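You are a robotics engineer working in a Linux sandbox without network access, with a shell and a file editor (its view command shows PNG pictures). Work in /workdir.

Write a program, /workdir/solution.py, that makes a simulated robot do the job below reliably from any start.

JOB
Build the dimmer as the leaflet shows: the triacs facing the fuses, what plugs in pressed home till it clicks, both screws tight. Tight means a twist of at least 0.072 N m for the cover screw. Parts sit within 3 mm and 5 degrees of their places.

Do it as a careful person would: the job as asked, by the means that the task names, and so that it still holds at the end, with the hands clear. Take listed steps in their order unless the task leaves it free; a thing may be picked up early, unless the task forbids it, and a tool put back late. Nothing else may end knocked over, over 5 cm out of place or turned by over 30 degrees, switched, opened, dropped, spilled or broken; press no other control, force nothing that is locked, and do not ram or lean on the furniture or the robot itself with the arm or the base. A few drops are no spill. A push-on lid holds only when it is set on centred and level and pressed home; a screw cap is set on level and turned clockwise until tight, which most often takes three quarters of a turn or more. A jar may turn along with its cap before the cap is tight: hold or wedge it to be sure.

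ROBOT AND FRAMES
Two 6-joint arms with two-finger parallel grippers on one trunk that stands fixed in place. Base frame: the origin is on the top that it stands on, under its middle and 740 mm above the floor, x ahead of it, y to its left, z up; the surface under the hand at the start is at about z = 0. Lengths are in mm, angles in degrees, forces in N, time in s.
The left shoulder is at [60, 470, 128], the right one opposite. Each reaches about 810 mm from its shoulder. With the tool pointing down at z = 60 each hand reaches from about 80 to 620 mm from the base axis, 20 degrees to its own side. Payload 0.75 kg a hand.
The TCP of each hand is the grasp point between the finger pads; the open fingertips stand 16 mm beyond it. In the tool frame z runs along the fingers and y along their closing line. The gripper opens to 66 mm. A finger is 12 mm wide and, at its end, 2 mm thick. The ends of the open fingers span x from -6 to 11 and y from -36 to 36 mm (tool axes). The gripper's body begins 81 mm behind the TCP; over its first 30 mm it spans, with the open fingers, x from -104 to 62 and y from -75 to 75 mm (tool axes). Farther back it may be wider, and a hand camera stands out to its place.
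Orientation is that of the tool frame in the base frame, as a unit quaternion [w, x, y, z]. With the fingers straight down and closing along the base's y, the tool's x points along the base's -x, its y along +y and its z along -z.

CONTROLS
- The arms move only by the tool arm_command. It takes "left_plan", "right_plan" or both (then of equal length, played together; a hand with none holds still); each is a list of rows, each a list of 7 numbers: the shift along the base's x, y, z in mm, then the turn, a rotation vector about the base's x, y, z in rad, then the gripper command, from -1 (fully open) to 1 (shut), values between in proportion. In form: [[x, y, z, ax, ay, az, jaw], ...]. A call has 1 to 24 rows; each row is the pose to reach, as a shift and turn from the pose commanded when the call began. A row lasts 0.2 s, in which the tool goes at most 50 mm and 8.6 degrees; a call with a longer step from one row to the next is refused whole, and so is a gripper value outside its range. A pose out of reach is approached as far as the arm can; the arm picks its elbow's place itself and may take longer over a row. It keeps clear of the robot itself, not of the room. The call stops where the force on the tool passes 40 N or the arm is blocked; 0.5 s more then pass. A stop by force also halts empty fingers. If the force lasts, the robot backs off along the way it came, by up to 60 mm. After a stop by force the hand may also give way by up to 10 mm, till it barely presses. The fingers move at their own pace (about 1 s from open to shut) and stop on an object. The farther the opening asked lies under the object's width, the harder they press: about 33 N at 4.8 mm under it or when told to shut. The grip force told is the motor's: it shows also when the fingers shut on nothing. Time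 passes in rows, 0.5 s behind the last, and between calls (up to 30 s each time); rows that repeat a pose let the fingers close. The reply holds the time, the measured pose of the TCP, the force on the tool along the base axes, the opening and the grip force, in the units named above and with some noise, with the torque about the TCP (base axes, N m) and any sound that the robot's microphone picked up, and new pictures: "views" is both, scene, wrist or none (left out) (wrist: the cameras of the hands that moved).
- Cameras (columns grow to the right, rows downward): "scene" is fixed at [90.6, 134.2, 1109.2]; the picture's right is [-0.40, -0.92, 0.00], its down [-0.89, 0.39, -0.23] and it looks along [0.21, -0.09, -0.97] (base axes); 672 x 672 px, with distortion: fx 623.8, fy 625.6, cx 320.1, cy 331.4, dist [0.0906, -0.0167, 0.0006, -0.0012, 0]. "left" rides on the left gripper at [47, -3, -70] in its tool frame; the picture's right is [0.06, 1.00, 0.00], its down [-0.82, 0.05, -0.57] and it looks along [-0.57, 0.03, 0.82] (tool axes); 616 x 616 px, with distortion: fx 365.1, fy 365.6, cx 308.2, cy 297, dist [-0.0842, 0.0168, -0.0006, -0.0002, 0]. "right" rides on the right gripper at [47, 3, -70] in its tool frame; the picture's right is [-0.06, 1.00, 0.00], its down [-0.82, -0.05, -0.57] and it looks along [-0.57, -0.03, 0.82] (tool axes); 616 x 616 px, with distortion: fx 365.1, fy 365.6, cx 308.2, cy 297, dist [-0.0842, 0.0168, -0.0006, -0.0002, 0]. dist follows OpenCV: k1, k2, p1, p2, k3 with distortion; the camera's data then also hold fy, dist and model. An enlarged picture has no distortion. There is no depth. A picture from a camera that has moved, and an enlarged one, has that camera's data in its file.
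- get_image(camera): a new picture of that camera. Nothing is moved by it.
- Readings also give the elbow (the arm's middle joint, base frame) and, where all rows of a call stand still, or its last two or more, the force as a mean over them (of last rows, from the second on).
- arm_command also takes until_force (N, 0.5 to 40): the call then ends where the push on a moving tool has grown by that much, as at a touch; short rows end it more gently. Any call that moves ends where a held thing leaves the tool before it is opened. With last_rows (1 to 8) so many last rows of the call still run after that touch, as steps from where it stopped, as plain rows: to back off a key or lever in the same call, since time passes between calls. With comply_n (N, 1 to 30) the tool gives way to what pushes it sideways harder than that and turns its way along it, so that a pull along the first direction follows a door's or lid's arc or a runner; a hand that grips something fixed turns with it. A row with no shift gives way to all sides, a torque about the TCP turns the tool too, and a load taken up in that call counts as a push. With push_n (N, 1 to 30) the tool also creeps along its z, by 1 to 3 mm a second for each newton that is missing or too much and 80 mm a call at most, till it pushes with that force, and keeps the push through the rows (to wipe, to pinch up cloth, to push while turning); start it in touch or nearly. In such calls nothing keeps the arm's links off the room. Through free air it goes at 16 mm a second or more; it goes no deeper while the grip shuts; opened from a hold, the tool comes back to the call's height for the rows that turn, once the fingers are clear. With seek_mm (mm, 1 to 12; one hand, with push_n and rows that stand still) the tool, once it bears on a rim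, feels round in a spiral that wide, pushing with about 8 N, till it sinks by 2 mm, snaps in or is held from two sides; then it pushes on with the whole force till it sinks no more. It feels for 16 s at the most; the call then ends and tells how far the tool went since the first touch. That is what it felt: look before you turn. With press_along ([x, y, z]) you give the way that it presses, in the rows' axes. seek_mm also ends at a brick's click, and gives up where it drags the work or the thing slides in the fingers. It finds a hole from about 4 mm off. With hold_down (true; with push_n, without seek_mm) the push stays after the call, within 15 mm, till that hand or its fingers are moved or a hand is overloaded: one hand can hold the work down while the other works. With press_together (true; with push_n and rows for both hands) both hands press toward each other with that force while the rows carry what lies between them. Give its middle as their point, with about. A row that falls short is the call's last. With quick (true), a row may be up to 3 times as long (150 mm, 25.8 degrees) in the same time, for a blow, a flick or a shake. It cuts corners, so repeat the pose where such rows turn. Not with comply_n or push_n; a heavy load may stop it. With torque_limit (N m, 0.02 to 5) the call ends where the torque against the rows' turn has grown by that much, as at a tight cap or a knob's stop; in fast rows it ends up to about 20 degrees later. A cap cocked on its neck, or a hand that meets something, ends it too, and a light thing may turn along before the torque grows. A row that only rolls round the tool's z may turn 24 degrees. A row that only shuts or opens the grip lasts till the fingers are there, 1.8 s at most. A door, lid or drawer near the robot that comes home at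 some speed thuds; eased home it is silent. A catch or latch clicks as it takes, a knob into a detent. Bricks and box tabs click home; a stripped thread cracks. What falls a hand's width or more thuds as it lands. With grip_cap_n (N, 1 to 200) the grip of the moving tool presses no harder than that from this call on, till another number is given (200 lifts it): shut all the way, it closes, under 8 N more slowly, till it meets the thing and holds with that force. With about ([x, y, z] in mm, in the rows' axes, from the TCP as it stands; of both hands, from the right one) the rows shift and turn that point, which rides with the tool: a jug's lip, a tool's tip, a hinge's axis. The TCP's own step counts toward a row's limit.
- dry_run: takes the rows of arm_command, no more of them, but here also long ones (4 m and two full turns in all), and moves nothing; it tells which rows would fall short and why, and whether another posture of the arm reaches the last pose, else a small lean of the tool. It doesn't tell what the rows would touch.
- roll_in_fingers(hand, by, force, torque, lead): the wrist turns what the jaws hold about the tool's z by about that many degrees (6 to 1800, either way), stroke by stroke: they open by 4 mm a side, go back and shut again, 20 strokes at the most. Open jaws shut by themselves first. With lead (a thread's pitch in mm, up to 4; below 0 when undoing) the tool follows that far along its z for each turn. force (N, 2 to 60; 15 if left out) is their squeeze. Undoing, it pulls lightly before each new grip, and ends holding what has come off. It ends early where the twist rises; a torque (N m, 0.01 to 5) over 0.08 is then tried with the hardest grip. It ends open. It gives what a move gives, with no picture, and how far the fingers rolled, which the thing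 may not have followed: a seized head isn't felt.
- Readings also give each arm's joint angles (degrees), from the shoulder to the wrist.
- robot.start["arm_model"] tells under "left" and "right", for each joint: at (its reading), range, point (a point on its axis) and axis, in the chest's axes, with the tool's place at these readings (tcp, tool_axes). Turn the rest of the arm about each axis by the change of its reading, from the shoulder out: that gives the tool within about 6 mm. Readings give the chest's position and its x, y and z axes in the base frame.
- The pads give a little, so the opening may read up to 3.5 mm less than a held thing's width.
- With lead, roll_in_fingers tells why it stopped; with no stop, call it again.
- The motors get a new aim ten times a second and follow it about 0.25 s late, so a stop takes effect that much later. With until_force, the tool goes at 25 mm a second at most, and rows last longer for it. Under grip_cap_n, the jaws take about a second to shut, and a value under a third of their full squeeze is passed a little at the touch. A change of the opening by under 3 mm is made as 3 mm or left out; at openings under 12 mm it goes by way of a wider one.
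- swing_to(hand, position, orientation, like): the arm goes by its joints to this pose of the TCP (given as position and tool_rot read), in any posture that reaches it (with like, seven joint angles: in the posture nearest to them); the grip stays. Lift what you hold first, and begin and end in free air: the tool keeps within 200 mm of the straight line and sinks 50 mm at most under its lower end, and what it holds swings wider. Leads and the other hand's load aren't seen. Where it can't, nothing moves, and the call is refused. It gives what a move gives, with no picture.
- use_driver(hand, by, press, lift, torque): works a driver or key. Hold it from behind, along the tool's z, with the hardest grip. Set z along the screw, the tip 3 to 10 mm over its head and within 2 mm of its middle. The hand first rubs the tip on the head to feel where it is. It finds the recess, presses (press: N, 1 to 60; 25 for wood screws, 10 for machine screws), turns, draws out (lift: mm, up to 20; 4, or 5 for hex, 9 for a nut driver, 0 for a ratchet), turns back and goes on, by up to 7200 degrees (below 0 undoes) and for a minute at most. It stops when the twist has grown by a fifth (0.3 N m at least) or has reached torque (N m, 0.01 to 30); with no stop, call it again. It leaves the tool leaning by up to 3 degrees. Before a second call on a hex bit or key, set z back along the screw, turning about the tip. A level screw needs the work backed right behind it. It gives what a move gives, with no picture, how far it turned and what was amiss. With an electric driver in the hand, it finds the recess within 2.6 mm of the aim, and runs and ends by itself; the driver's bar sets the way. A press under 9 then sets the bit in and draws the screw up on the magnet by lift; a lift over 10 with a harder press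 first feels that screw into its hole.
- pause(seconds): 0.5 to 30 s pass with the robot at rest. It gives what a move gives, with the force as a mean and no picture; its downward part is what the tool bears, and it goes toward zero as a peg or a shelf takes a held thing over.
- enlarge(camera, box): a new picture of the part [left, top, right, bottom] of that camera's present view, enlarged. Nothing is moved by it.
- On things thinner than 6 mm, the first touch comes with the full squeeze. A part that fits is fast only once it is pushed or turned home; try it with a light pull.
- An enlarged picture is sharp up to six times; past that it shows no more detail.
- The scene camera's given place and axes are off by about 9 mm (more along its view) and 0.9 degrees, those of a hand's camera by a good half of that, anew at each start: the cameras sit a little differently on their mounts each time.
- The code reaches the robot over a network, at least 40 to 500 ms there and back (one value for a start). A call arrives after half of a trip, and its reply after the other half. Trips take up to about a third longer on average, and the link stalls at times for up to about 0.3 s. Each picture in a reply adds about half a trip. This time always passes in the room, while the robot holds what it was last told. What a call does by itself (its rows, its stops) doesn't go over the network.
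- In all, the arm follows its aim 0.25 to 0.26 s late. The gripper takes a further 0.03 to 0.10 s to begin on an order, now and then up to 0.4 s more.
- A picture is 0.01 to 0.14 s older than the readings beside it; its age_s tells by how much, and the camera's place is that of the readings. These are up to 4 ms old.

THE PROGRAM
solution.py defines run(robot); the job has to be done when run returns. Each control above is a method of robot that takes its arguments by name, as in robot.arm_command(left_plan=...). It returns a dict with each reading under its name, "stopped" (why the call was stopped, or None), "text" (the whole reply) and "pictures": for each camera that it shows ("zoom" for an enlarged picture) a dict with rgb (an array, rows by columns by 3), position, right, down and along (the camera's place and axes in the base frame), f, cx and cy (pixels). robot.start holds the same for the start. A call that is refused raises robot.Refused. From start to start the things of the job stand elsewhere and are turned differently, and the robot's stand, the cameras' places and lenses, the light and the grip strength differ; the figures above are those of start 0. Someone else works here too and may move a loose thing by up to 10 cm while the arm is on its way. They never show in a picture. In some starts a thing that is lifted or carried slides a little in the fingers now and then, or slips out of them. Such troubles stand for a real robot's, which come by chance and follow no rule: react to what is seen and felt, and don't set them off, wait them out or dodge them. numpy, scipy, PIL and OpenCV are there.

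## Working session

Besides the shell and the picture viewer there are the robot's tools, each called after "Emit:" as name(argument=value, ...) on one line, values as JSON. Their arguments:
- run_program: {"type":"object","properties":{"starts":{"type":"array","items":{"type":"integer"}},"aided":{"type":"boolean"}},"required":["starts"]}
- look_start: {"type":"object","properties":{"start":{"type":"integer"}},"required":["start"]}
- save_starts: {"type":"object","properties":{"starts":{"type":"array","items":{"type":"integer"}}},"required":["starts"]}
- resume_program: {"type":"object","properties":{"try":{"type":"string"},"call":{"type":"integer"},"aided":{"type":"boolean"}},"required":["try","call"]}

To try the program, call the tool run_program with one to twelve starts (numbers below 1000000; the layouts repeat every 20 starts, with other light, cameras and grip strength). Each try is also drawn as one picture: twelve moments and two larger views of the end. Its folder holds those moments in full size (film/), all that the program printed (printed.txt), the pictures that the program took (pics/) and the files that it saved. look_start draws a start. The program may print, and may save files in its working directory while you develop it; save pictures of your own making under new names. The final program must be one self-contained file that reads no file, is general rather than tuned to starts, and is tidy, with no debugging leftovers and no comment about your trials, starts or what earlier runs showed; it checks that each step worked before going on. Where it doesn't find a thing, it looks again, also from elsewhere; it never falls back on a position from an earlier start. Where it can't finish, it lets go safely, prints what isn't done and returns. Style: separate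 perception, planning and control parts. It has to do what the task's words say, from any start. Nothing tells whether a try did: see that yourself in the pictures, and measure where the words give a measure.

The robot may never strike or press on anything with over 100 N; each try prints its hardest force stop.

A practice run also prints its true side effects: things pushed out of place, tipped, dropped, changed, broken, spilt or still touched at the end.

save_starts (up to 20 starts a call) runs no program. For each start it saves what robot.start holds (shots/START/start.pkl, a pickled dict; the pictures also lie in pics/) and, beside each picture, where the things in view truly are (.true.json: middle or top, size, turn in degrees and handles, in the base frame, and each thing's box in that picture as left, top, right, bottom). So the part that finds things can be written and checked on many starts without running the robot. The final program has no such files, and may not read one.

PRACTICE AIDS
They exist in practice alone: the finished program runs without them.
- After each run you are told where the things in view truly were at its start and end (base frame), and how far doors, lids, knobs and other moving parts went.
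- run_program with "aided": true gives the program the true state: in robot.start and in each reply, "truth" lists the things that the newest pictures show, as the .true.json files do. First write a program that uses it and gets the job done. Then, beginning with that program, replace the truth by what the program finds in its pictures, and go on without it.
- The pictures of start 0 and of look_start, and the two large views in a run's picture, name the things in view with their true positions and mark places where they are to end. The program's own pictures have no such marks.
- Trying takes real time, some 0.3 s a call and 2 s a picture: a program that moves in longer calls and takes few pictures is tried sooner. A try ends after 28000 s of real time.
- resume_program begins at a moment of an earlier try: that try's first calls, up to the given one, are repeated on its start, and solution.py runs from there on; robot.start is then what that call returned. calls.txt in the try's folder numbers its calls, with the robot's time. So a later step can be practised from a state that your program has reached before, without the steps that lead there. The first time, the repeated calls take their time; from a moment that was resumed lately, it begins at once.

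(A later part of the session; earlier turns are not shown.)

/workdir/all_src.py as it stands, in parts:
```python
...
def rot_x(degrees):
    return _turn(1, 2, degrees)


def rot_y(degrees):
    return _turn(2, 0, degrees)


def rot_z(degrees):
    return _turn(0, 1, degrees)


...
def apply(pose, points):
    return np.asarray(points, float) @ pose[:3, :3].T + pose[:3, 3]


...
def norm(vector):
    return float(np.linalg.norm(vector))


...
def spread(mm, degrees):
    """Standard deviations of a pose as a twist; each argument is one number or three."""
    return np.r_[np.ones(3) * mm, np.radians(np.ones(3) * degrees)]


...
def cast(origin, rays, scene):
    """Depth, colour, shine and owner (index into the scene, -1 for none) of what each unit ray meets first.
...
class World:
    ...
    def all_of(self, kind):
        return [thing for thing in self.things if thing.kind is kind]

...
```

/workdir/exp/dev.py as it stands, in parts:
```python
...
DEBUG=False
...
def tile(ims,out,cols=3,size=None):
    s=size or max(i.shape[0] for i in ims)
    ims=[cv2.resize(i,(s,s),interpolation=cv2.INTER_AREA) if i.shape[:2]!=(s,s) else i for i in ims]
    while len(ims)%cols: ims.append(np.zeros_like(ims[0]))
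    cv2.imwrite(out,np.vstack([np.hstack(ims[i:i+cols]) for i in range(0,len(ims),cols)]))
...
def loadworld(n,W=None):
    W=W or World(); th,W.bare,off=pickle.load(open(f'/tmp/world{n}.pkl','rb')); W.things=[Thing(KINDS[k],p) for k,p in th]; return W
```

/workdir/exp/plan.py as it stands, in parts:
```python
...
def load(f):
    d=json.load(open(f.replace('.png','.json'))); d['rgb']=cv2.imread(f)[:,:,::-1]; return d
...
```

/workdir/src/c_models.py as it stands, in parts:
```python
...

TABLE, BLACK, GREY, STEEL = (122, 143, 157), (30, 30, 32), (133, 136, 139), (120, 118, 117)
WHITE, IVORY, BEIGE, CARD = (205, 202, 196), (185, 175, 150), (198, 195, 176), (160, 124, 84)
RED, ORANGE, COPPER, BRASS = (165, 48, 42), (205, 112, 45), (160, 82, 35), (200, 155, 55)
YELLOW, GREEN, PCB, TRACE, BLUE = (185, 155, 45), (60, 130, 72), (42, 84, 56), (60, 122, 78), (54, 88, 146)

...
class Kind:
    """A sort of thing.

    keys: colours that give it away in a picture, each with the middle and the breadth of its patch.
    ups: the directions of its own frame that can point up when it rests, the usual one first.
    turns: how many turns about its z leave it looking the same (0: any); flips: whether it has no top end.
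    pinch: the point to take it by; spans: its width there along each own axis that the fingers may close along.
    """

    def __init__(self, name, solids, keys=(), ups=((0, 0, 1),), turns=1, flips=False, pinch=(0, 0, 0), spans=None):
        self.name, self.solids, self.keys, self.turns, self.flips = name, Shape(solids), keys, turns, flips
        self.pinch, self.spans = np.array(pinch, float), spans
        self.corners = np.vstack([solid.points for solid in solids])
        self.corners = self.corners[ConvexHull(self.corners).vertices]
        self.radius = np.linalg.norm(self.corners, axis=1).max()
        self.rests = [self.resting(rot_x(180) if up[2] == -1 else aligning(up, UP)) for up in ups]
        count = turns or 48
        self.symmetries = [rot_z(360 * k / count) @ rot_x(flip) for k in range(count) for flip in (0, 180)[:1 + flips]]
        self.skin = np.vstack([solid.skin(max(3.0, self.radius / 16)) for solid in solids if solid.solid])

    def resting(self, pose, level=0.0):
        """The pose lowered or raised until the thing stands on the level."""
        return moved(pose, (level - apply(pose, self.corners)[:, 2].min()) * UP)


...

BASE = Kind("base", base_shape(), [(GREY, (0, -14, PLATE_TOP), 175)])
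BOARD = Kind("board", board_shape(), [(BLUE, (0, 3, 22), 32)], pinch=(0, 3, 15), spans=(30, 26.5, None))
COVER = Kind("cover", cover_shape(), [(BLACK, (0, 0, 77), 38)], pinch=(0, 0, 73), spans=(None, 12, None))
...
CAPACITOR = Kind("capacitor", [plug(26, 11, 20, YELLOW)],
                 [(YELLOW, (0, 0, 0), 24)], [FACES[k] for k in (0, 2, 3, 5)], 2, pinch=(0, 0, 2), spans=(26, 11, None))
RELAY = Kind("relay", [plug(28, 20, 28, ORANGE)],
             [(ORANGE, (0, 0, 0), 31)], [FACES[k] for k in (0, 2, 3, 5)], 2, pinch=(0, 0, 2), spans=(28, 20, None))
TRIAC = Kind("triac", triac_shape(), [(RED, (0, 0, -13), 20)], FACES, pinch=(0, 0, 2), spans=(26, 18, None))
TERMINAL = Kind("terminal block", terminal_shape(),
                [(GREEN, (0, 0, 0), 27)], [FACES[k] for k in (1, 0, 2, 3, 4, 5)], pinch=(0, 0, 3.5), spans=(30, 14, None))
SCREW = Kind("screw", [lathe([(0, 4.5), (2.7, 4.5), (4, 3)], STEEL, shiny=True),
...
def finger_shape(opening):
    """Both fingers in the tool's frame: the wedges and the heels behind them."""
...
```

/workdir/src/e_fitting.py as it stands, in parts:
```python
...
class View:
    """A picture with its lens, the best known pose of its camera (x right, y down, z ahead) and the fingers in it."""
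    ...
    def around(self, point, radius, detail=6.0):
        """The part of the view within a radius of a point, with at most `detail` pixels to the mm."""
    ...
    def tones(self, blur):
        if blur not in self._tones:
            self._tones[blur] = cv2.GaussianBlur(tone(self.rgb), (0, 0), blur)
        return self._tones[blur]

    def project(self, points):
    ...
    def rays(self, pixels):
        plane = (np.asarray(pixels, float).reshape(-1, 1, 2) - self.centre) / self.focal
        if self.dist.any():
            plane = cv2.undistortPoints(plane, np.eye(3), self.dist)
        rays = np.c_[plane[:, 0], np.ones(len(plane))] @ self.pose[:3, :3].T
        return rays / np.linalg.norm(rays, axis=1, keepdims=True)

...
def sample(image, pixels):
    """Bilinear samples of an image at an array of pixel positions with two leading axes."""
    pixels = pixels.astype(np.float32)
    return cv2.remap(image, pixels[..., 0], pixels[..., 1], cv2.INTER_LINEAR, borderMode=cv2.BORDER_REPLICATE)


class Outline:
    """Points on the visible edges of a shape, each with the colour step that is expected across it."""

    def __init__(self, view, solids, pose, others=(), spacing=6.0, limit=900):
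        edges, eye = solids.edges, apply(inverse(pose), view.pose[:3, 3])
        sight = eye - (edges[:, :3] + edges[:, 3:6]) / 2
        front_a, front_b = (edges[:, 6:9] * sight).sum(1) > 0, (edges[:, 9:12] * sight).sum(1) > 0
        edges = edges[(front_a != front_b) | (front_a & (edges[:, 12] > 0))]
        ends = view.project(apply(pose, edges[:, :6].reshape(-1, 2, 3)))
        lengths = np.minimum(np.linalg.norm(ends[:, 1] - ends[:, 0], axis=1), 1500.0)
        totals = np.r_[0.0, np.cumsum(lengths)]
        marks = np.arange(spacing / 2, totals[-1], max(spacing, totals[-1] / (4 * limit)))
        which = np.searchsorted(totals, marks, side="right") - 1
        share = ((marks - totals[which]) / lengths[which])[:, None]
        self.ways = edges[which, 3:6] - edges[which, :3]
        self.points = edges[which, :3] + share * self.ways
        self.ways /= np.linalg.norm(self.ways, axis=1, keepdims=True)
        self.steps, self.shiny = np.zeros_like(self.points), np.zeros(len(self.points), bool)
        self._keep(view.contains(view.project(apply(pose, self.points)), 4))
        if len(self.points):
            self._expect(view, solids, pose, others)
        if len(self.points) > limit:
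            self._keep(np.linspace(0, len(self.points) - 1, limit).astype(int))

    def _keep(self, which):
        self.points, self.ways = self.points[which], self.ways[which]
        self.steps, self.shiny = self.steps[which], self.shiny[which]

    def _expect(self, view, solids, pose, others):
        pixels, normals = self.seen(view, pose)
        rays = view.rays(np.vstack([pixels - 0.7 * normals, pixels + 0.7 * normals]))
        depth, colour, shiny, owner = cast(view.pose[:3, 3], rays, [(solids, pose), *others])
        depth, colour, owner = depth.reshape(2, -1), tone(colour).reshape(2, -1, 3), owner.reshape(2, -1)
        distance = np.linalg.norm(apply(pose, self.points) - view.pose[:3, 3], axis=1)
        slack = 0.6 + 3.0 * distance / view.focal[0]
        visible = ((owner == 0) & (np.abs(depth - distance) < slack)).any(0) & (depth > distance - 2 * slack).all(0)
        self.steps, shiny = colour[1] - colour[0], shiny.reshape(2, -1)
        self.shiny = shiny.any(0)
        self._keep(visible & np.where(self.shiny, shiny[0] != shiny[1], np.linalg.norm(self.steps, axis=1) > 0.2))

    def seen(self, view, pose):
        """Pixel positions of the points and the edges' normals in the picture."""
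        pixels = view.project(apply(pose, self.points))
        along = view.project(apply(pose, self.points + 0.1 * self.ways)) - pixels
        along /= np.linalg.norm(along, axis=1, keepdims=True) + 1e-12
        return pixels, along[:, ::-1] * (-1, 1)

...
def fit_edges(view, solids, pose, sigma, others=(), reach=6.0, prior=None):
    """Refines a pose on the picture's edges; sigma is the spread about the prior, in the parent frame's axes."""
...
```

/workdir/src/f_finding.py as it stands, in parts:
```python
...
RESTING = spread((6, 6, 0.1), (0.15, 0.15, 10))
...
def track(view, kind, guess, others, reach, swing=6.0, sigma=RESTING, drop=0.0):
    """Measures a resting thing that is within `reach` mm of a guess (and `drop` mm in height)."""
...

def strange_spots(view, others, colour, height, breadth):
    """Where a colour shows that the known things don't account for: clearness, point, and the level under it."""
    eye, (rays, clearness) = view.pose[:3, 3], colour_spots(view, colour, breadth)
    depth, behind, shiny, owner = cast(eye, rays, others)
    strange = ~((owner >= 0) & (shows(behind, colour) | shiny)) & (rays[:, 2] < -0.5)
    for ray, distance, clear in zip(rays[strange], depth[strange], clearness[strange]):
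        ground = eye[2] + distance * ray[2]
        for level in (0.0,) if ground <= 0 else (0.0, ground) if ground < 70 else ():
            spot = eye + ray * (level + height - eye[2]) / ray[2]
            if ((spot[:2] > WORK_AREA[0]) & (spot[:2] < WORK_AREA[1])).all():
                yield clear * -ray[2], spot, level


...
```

```bash
cd /workdir && python3 - <<'E'
s=open('/workdir/src/c_models.py').read()
for a,b in [('(133, 136, 139)','(128, 132, 137)'),('(205, 202, 196)','(195, 195, 188)'),('(160, 124, 84)','(165, 130, 90)'),('(165, 48, 42), (205, 112, 45)','(154, 53, 49), (195, 114, 48)'),('(185, 155, 45), (60, 130, 72), (42, 84, 56)','(178, 150, 47), (60, 122, 75), (42, 80, 55)'),('(54, 88, 146)','(58, 91, 146)'),('(198, 195, 176)','(192, 190, 173)')]:
    assert a in s,a; s=s.replace(a,b)
s=s.replace('''        self.skin = np''','''        self.twins = [np.eye(4), *twins]
        self.skin = np''').replace('pinch=(0, 0, 0), spans=None):','twins=(),\n                 pinch=(0, 0, 0), spans=None):')
s=s.replace('''    pinch: the point''','''    twins: turns that leave its outline alike, so that only a close look tells them apart.
    pinch: the point''')
s=s.replace('2, pinch=(0, 0, 2), spans=(26, 11, None))','2, twins=HALF_TURNS[:1],\n                 pinch=(0, 0, 3), spans=(26, 11, None))')
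s=s.replace('2, pinch=(0, 0, 2), spans=(28, 20, None))','2, twins=map(rot_y, (90, 180, 270)),\n             pinch=(0, 0, 4), spans=(28, 20, None))')
s=s.replace('FACES, pinch=(0, 0, 2), spans=(26, 18, None))','FACES, twins=HALF_TURNS[2:],\n             pinch=(0, 0, 4), spans=(26, 18, None))')
s=s.replace('(1, 0, 2, 3, 4, 5)], pinch=(0, 0, 3.5)','(1, 0, 2, 3, 4, 5)], twins=HALF_TURNS,\n                pinch=(0, 0, 3.5)')
s=s.replace('\nBASE = Kind','HALF_TURNS = (rot_x(180), rot_y(180), rot_z(180))\n\nBASE = Kind')
open('/workdir/src/c_models.py','w').write(s)
s=open('/workdir/src/e_fitting.py').read()
s=s.replace('spacing=6.0, limit=900):','spacing=6.0, limit=900, faintest=0.2):').replace('self._expect(view, solids, pose, others)','self._expect(view, solids, pose, others, faintest)').replace('def _expect(self, view, solids, pose, others):','def _expect(self, view, solids, pose, others, faintest):').replace('np.linalg.norm(self.steps, axis=1) > 0.2))','np.linalg.norm(self.steps, axis=1) >= faintest))')
open('/workdir/src/e_fitting.py','w').write(s)
s=open('/workdir/src/f_finding.py').read()
s=s.replace('''def strange_spots''','''def tell_twins(view, kind, pose, others):
    """Each look-alike pose, with the length (mm) of the edges in a close view that it accounts for."""
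    view = view.around(pose[:3, 3], kind.radius + 3, 9.0)
    scale = view.scale(pose[:3, 3])
    light = view.tones(round(0.17 * scale, 1)).mean(2)
    slope = np.hypot(*np.gradient(light)) * scale
    edges = np.clip(slope / 0.1 - 1.0, 0.0, 1.0)
    rated = []
    for twin in kind.twins:
        fit = fit_edges(view, kind.solids, pose @ twin, RESTING, others, 1.2 * scale)
        outline = Outline(view, kind.solids, fit.pose, others, 1.5, 4000, 0.0)
        band = np.zeros(edges.shape, np.uint8)
        for x, y in view.project(apply(fit.pose, outline.points)):
            cv2.circle(band, (round(x), round(y)), round(0.4 * scale), 1, -1)
        if DEBUG: DUMP.append(np.dstack([band*120,np.uint8(edges*255),band*120]))
        rated.append(((edges * band).sum() / (0.8 * scale ** 2), fit.pose))
    return rated


def strange_spots''')
open('/workdir/src/f_finding.py','w').write(s)
E
cat > exp/t_twin.py <<'E'
import dev
from dev import *
dev.DEBUG=True; dev.DUMP=D=[]
Z=pickle.load(open('runs/017_start20/zoom.pkl','rb')); ims=[]
for name,rgb,focal,centre,pose,tool in Z:
    kind={'relay':RELAY,'cap':CAPACITOR,'terminal':TERMINAL,'triac':TRIAC}.get(name)
    if not kind: continue
    v=View.__new__(View); v.rgb,v.focal,v.centre,v.pose,v.dist,v._tones,v.size=rgb,focal,centre,pose,np.zeros(5),{},np.array(rgb.shape[1::-1]); v.fingers=[(finger_shape(66),tool)]
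    p={'relay':(124.3,325.5,-149),'cap':(193,117,137),'terminal':(140.5,226.9,-98),'triac':(321,378.8,-123)}[name]
    W=loadworld(0); t=min(W.all_of(kind),key=lambda t:norm(t.pose[:2,3]-p[:2]))
    fit=track(v,kind,t.pose,v.fingers,14); n=len(D)
    r=tell_twins(v,kind,fit.pose,v.fingers); print(name,round(fit.quality,2),round(v.scale(t.pose[:3,3]),1),[round(s) for s,_ in r])
    if name in('relay','cap'): ims+=[v.around(fit.pose[:3,3],kind.radius+3,9).rgb[:,:,::-1],D[n+int(np.argmax([s for s,_ in r]))]]
tile(ims,'/tmp/o.png',4,400)
E
./py exp/t_twin.py
```

```text
triac 0.51 8.8 [630, 490]
triac 0.59 8.6 [567, 346]
triac 0.76 8.4 [507, 374]
triac 0.71 8.7 [529, 344]
triac 0.68 8.8 [516, 337]
relay 0.62 8.6 [115, 100, 108, 99]
relay 0.52 8.5 [72, 49, 51, 55]
relay 0.43 8.3 [60, 60, 57, 57]
relay 0.75 8.1 [93, 98, 84, 100]
relay 0.5 8.1 [61, 47, 49, 40]
terminal 0.74 7.9 [30, 31, 31, 30]
terminal 0.0 8.1 [0, 0, 0, 0]
terminal 0.0 8.1 [0, 0, 0, 0]
terminal 0.65 8.7 [147, 97, 106, 104]
terminal 0.68 8.4 [155, 101, 111, 111]
cap 1.0 8.5 [105, 94]
cap 0.77 7.4 [89, 69]
cap 0.0 8.0 [0, 0]
cap 0.99 8.7 [88, 71]
cap 0.99 8.4 [89, 70]
```

View /tmp/o.png

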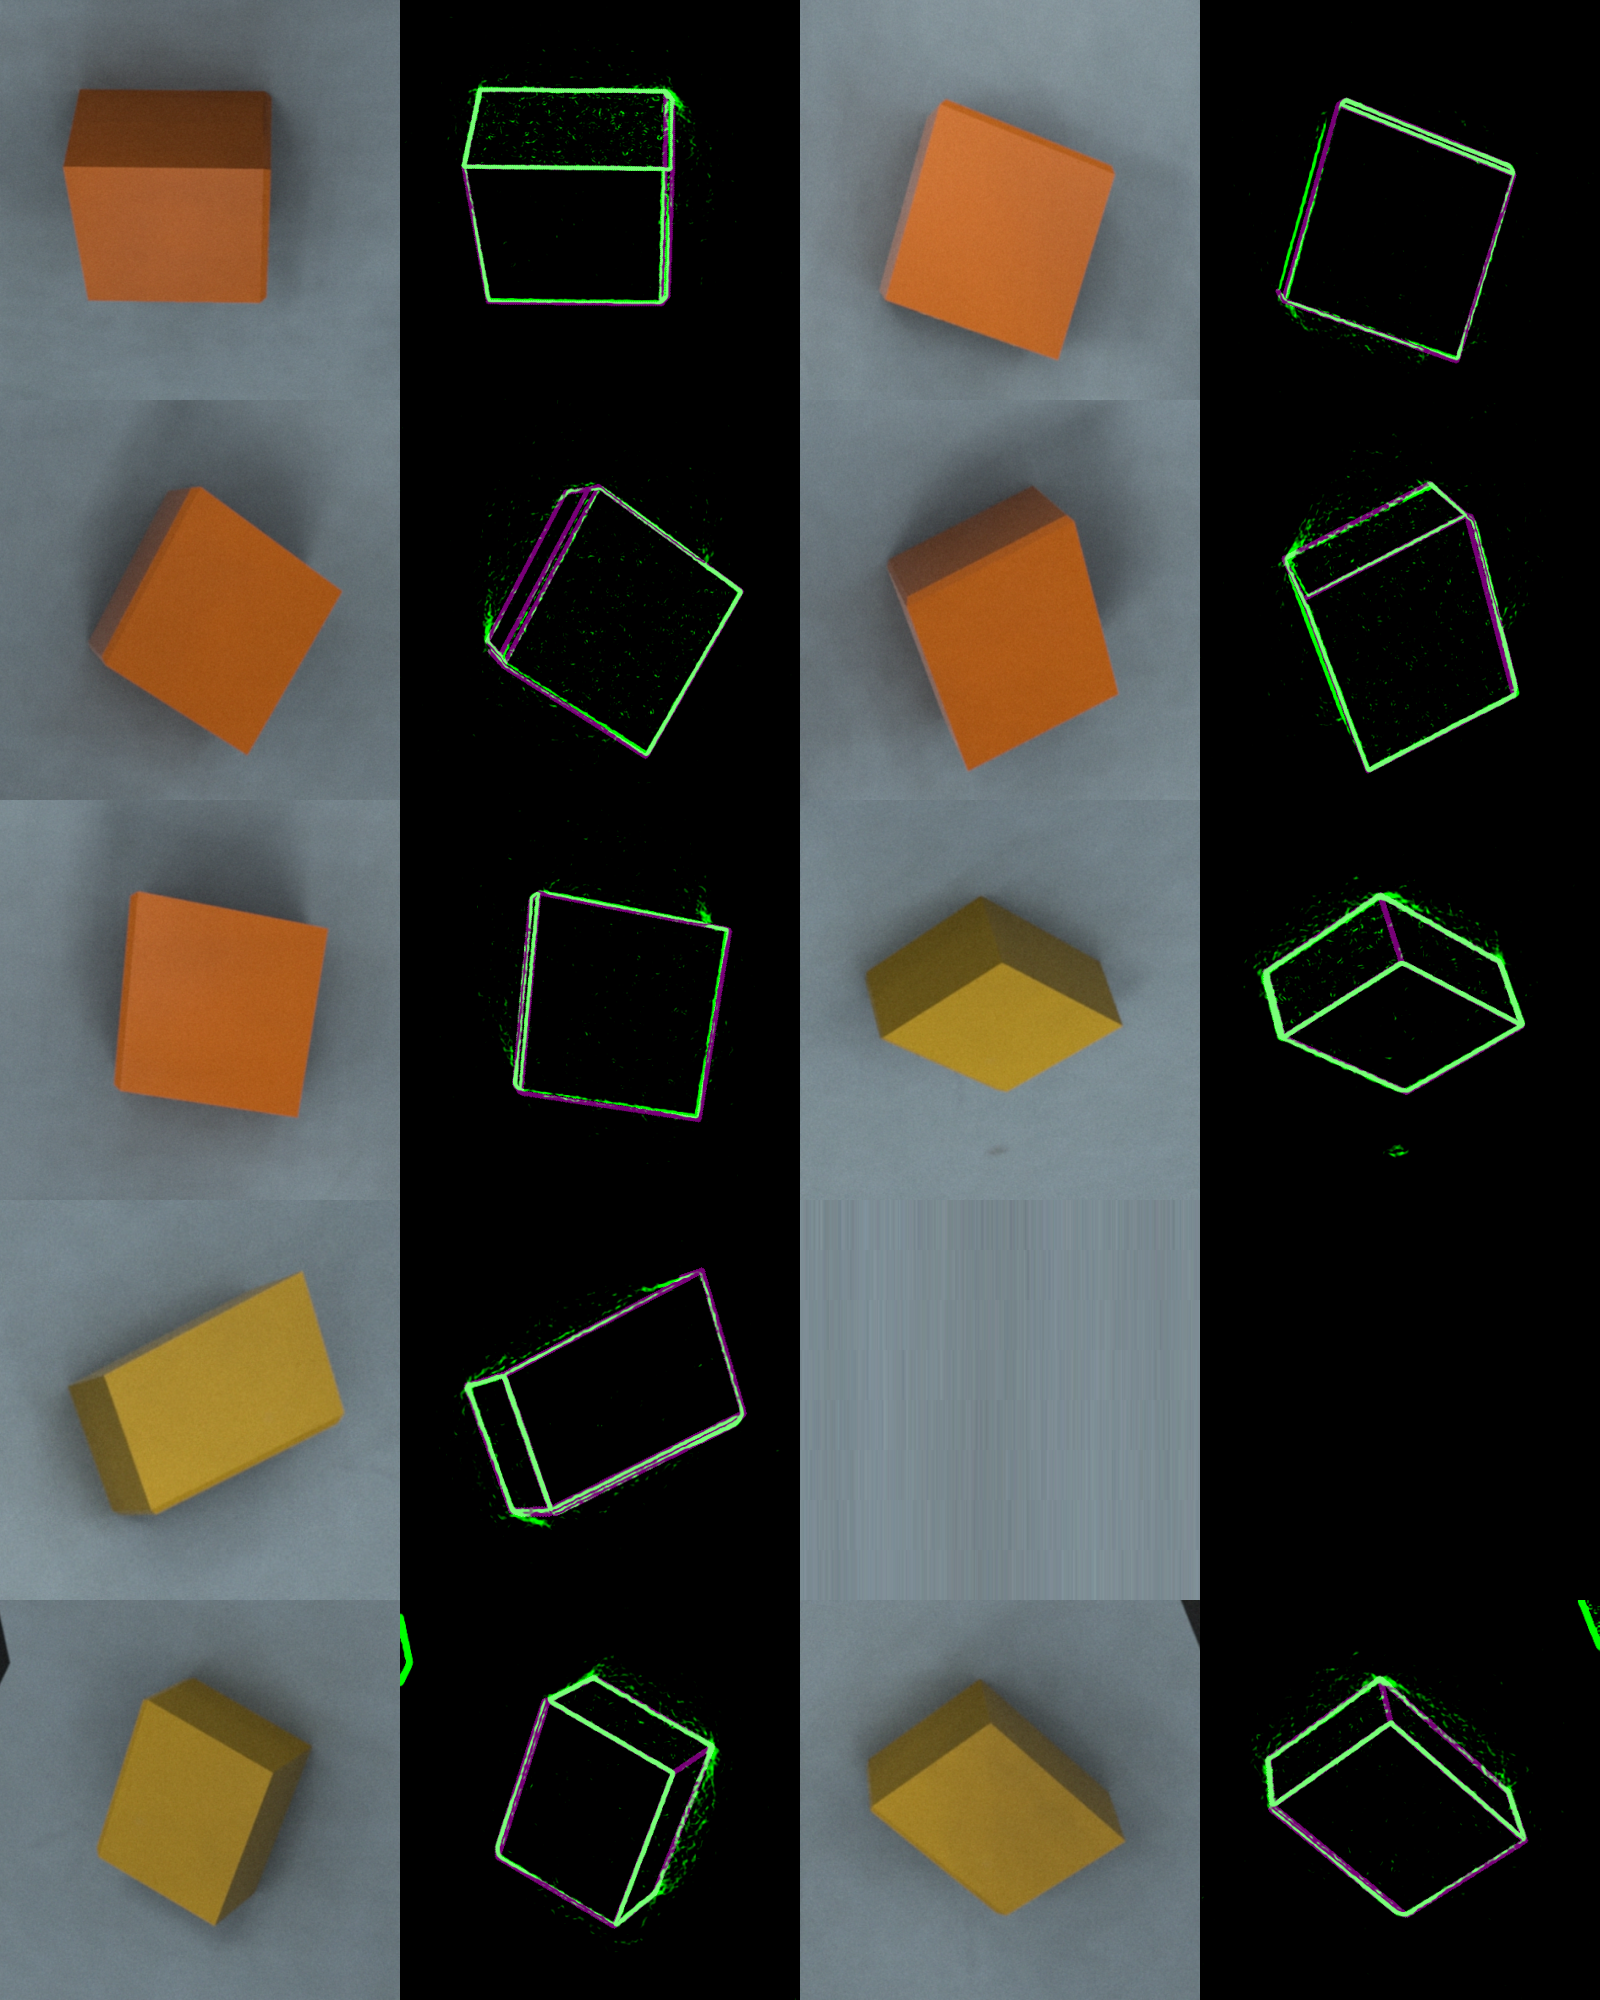

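```bash
cd /workdir && python3 - <<'E'
s=open('/workdir/src/e_fitting.py').read()
s=s.replace('''        self.ways = edges[which, 3:6] - edges[which, :3]
''','''        self.edges, self.ways = which, edges[which, 3:6] - edges[which, :3]
''').replace('''        self.points, self.ways = self.points[which], self.ways[which]
''','''        self.points, self.edges, self.ways = self.points[which], self.edges[which], self.ways[which]
''')
open('/workdir/src/e_fitting.py','w').write(s)
s=open('/workdir/src/f_finding.py').read()
a=s.index('def tell_twins'); b=s.index('def strange_spots')
s=s[:a]+'''def creases(view, kind, pose, others):
    """The length (mm) of the edges within a thing's outline that a close view shows, less that of those it lacks."""
    scale = view.scale(pose[:3, 3])
    outline = Outline(view, kind.solids, pose, others, 0.4 * scale, 4000, 0.0)
    if not len(outline.points):
        return 0.0
    pixels, normals = outline.seen(view, pose)
    beside = view.rays([pixels - 0.65 * scale * normals, pixels + 0.65 * scale * normals])
    inner = (cast(view.pose[:3, 3], beside, [(kind.solids, pose), *others])[3].reshape(2, -1) == 0).all(0)
    profiles = sample(view.tones(0.7), pixels + np.linspace(-0.45, 0.45, 10)[:, None, None] * scale * normals)
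    total = 0.0
    for edge in np.unique(outline.edges[inner]):
        along = inner & (outline.edges == edge)
        if along.sum() > 7:
            steps = np.median(profiles[3:, along] - profiles[:-3, along], axis=1)
            strength = np.linalg.norm(steps, axis=1).max()
            if DEBUG: DUMP.append((int(along.sum()),round(float(strength),3)))
            total += 0.4 * along.sum() * np.clip(strength / 0.035 - 1.0, -1.0, 1.0)
    return total


def rate_twins(view, kind, pose, others):
    """Measures a resting thing in a close view as each of its look-alike poses; gives their scores and poses."""
    view = view.around(pose[:3, 3], kind.radius + 3, 9.0)
    fits = [fit_edges(view, kind.solids, pose @ twin, spread((3, 3, 2), (0.5, 0.5, 5)), others, 9.0) for twin in kind.twins]
    return [creases(view, kind, fit.pose, others) for fit in fits], fits


'''+s[b:]
open('/workdir/src/f_finding.py','w').write(s)
s=open('/workdir/exp/t_twin.py').read()
a=s.index('    r=tell_twins')
s=s[:a]+'''    r,fits=rate_twins(v,kind,fit.pose,v.fingers); print(name,round(fit.quality,2),np.round(r),[round(f.quality,2) for f in fits],fits[0].pose[:3,3],D[n:] if name in('relay','cap') else '')
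'''
open('/workdir/exp/t_twin.py','w').write(s)
E
./py exp/t_twin.py | sed 's/np.float64//g'
```

```text
triac 0.51 [569. 308.] [(0.49), (0.47)] [322.6  378.25   8.54] 
triac 0.59 [581. 350.] [(0.61), (0.52)] [321.21 378.18   7.24] 
triac 0.76 [473. 354.] [(0.74), (0.66)] [320.63 379.75   8.  ] 
triac 0.71 [573. 348.] [(0.61), (0.49)] [322.79 379.5    7.86] 
triac 0.68 [479. 316.] [(0.58), (0.55)] [322.19 378.21   8.5 ] 
relay 0.62 [64.  9. 15. 31.] [(0.99), (0.54), (0.94), (0.82)] [125.15 326.79   8.84] [(30, 0.079), (76, 0.591), (54, 0.255), (78, 0.007), (29, 0.016), (29, 0.085), (72, 0.603), (29, 0.021), (76, 0.597), (53, 0.016), (78, 0.59)]
relay 0.52 [56.  7. 12. 15.] [(0.73), (0.72), (0.71), (0.71)] [122.96 325.53   8.53] [(71, 0.338), (70, 0.307), (75, 0.01), (69, 0.334), (71, 0.333), (69, 0.014), (74, 0.32), (70, 0.016)]
relay 0.43 [60. 11. 31. 19.] [(0.58), (0.56), (0.56), (0.59)] [123.95 328.34   8.  ] [(78, 0.103), (73, 0.317), (76, 0.318), (69, 0.01), (78, 0.094), (75, 0.318), (70, 0.021)]
relay 0.75 [68. 40. 31. 53.] [(0.77), (0.57), (0.66), (0.61)] [123.25 327.17   9.08] [(28, 0.522), (77, 0.06), (15, 0.142), (72, 0.277), (14, 0.144), (75, 0.277), (67, 0.041), (77, 0.28), (76, 0.274), (47, 0.534), (66, 0.041)]
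relay 0.5 [ 31. -10. -21. -22.] [(0.98), (0.98), (0.95), (0.96)] [124.67 328.56   8.07] [(77, 0.266), (69, 0.022), (73, 0.009), (75, 0.009)]
terminal 0.74 [ 6. 12. 13.  6.] [(0.71), (0.72), (0.66), (0.72)] [142.79 229.91   6.4 ] 
terminal 0.0 [0. 0. 0. 0.] [0.0, 0.0, 0.0, 0.0] [140.49 226.88   7.  ] 
terminal 0.0 [0. 0. 0. 0.] [0.0, 0.0, 0.0, 0.0] [140.49 226.88   7.  ] 
terminal 0.65 [152.  20.   3.  65.] [(0.63), (0.56), (0.39), (0.73)] [141.65 226.48   6.27] 
terminal 0.68 [150.  33.  20.  71.] [(0.61), (0.59), (0.41), (0.73)] [140.22 226.34   6.63] 
cap 1.0 [44. 33.] [(0.92), (0.77)] [192.72 116.9    4.81] [(46, 0.544), (22, 0.127), (43, 0.498), (44, 0.464), (45, 0.548), (23, 0.125), (40, 0.013), (18, 0.025)]
cap 0.77 [74. 27.] [(0.82), (0.74)] [191.61 118.18   4.94] [(49, 0.423), (65, 0.298), (70, 0.2), (75, 0.017), (48, 0.417), (11, 0.03), (59, 0.293)]
cap 0.0 [0. 0.] [0.0, 0.0] [193.07 116.86   5.5 ] []
cap 0.99 [46. 65.] [(0.96), (0.75)] [193.8  116.85   5.08] [(49, 0.427), (14, 0.189), (53, 0.485), (55, 0.071), (48, 0.423), (15, 0.062), (48, 0.112), (11, 0.038)]
cap 0.99 [46. 61.] [(0.92), (0.74)] [192.27 116.87   5.36] [(47, 0.435), (13, 0.15), (56, 0.378), (58, 0.057), (46, 0.421), (15, 0.072), (52, 0.087), (10, 0.042)]
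```

```bash
cd /workdir && python3 - <<'E'
s=open('/workdir/src/f_finding.py').read()
s=s.replace('''            steps = np.median(profiles[3:, along] - profiles[:-3, along], axis=1)
            strength = np.linalg.norm(steps, axis=1).max()
''','''            steps = np.linalg.norm(np.median(profiles[3:, along] - profiles[:-3, along], axis=1), axis=1)
            strength = steps[1:-1][(steps[1:-1] >= steps[:-2]) & (steps[1:-1] >= steps[2:])].max(initial=0.0)
''').replace('np.linspace(-0.45, 0.45, 10)','np.linspace(-0.6, 0.6, 13)')
s=s.replace('return [creases(view, kind, fit.pose, others) for fit in fits], fits','return np.array([creases(view, kind, fit.pose, others) + 40 * fit.quality for fit in fits]), fits')
open('/workdir/src/f_finding.py','w').write(s)
E
./py exp/t_twin.py | sed 's/np.float64//g' | cut -c1-60; sed -i '/if DEBUG: DUMP/d' src/f_finding.py
```

```text
triac 0.51 [590. 205.] [(0.49), (0.47)] [322.6  378.25   8.5
triac 0.59 [606. 317.] [(0.61), (0.52)] [321.21 378.18   7.2
triac 0.76 [453. 270.] [(0.74), (0.66)] [320.63 379.75   8. 
triac 0.71 [598. 361.] [(0.61), (0.49)] [322.79 379.5    7.8
triac 0.68 [433. 310.] [(0.58), (0.55)] [322.19 378.21   8.5
relay 0.62 [103.  27.  51.  64.] [(0.99), (0.54), (0.94), (0
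relay 0.52 [86. 34. 40. 33.] [(0.73), (0.72), (0.71), (0.71)
relay 0.43 [84. 35. 54. 39.] [(0.58), (0.56), (0.56), (0.59)
relay 0.75 [97. 32. 57. 55.] [(0.77), (0.57), (0.66), (0.61)
relay 0.5 [70. 23. 15. 19.] [(0.98), (0.98), (0.95), (0.96)]
terminal 0.74 [33. 42. 41. 34.] [(0.71), (0.72), (0.66), (0.
terminal 0.0 [0. 0. 0. 0.] [0.0, 0.0, 0.0, 0.0] [140.49 226.
terminal 0.0 [0. 0. 0. 0.] [0.0, 0.0, 0.0, 0.0] [140.49 226.
terminal 0.65 [172.  19.  -8. 100.] [(0.63), (0.56), (0.39),
terminal 0.68 [177.  25.  10.  98.] [(0.61), (0.59), (0.41),
cap 1.0 [81. 55.] [(0.92), (0.77)] [192.72 116.9    4.81] [(
cap 0.77 [106.  47.] [(0.82), (0.74)] [191.61 118.18   4.94]
cap 0.0 [0. 0.] [0.0, 0.0] [193.07 116.86   5.5 ] []
cap 0.99 [85. 12.] [(0.96), (0.75)] [193.8  116.85   5.08] [
cap 0.99 [83. 15.] [(0.92), (0.74)] [192.27 116.87   5.36] [
```

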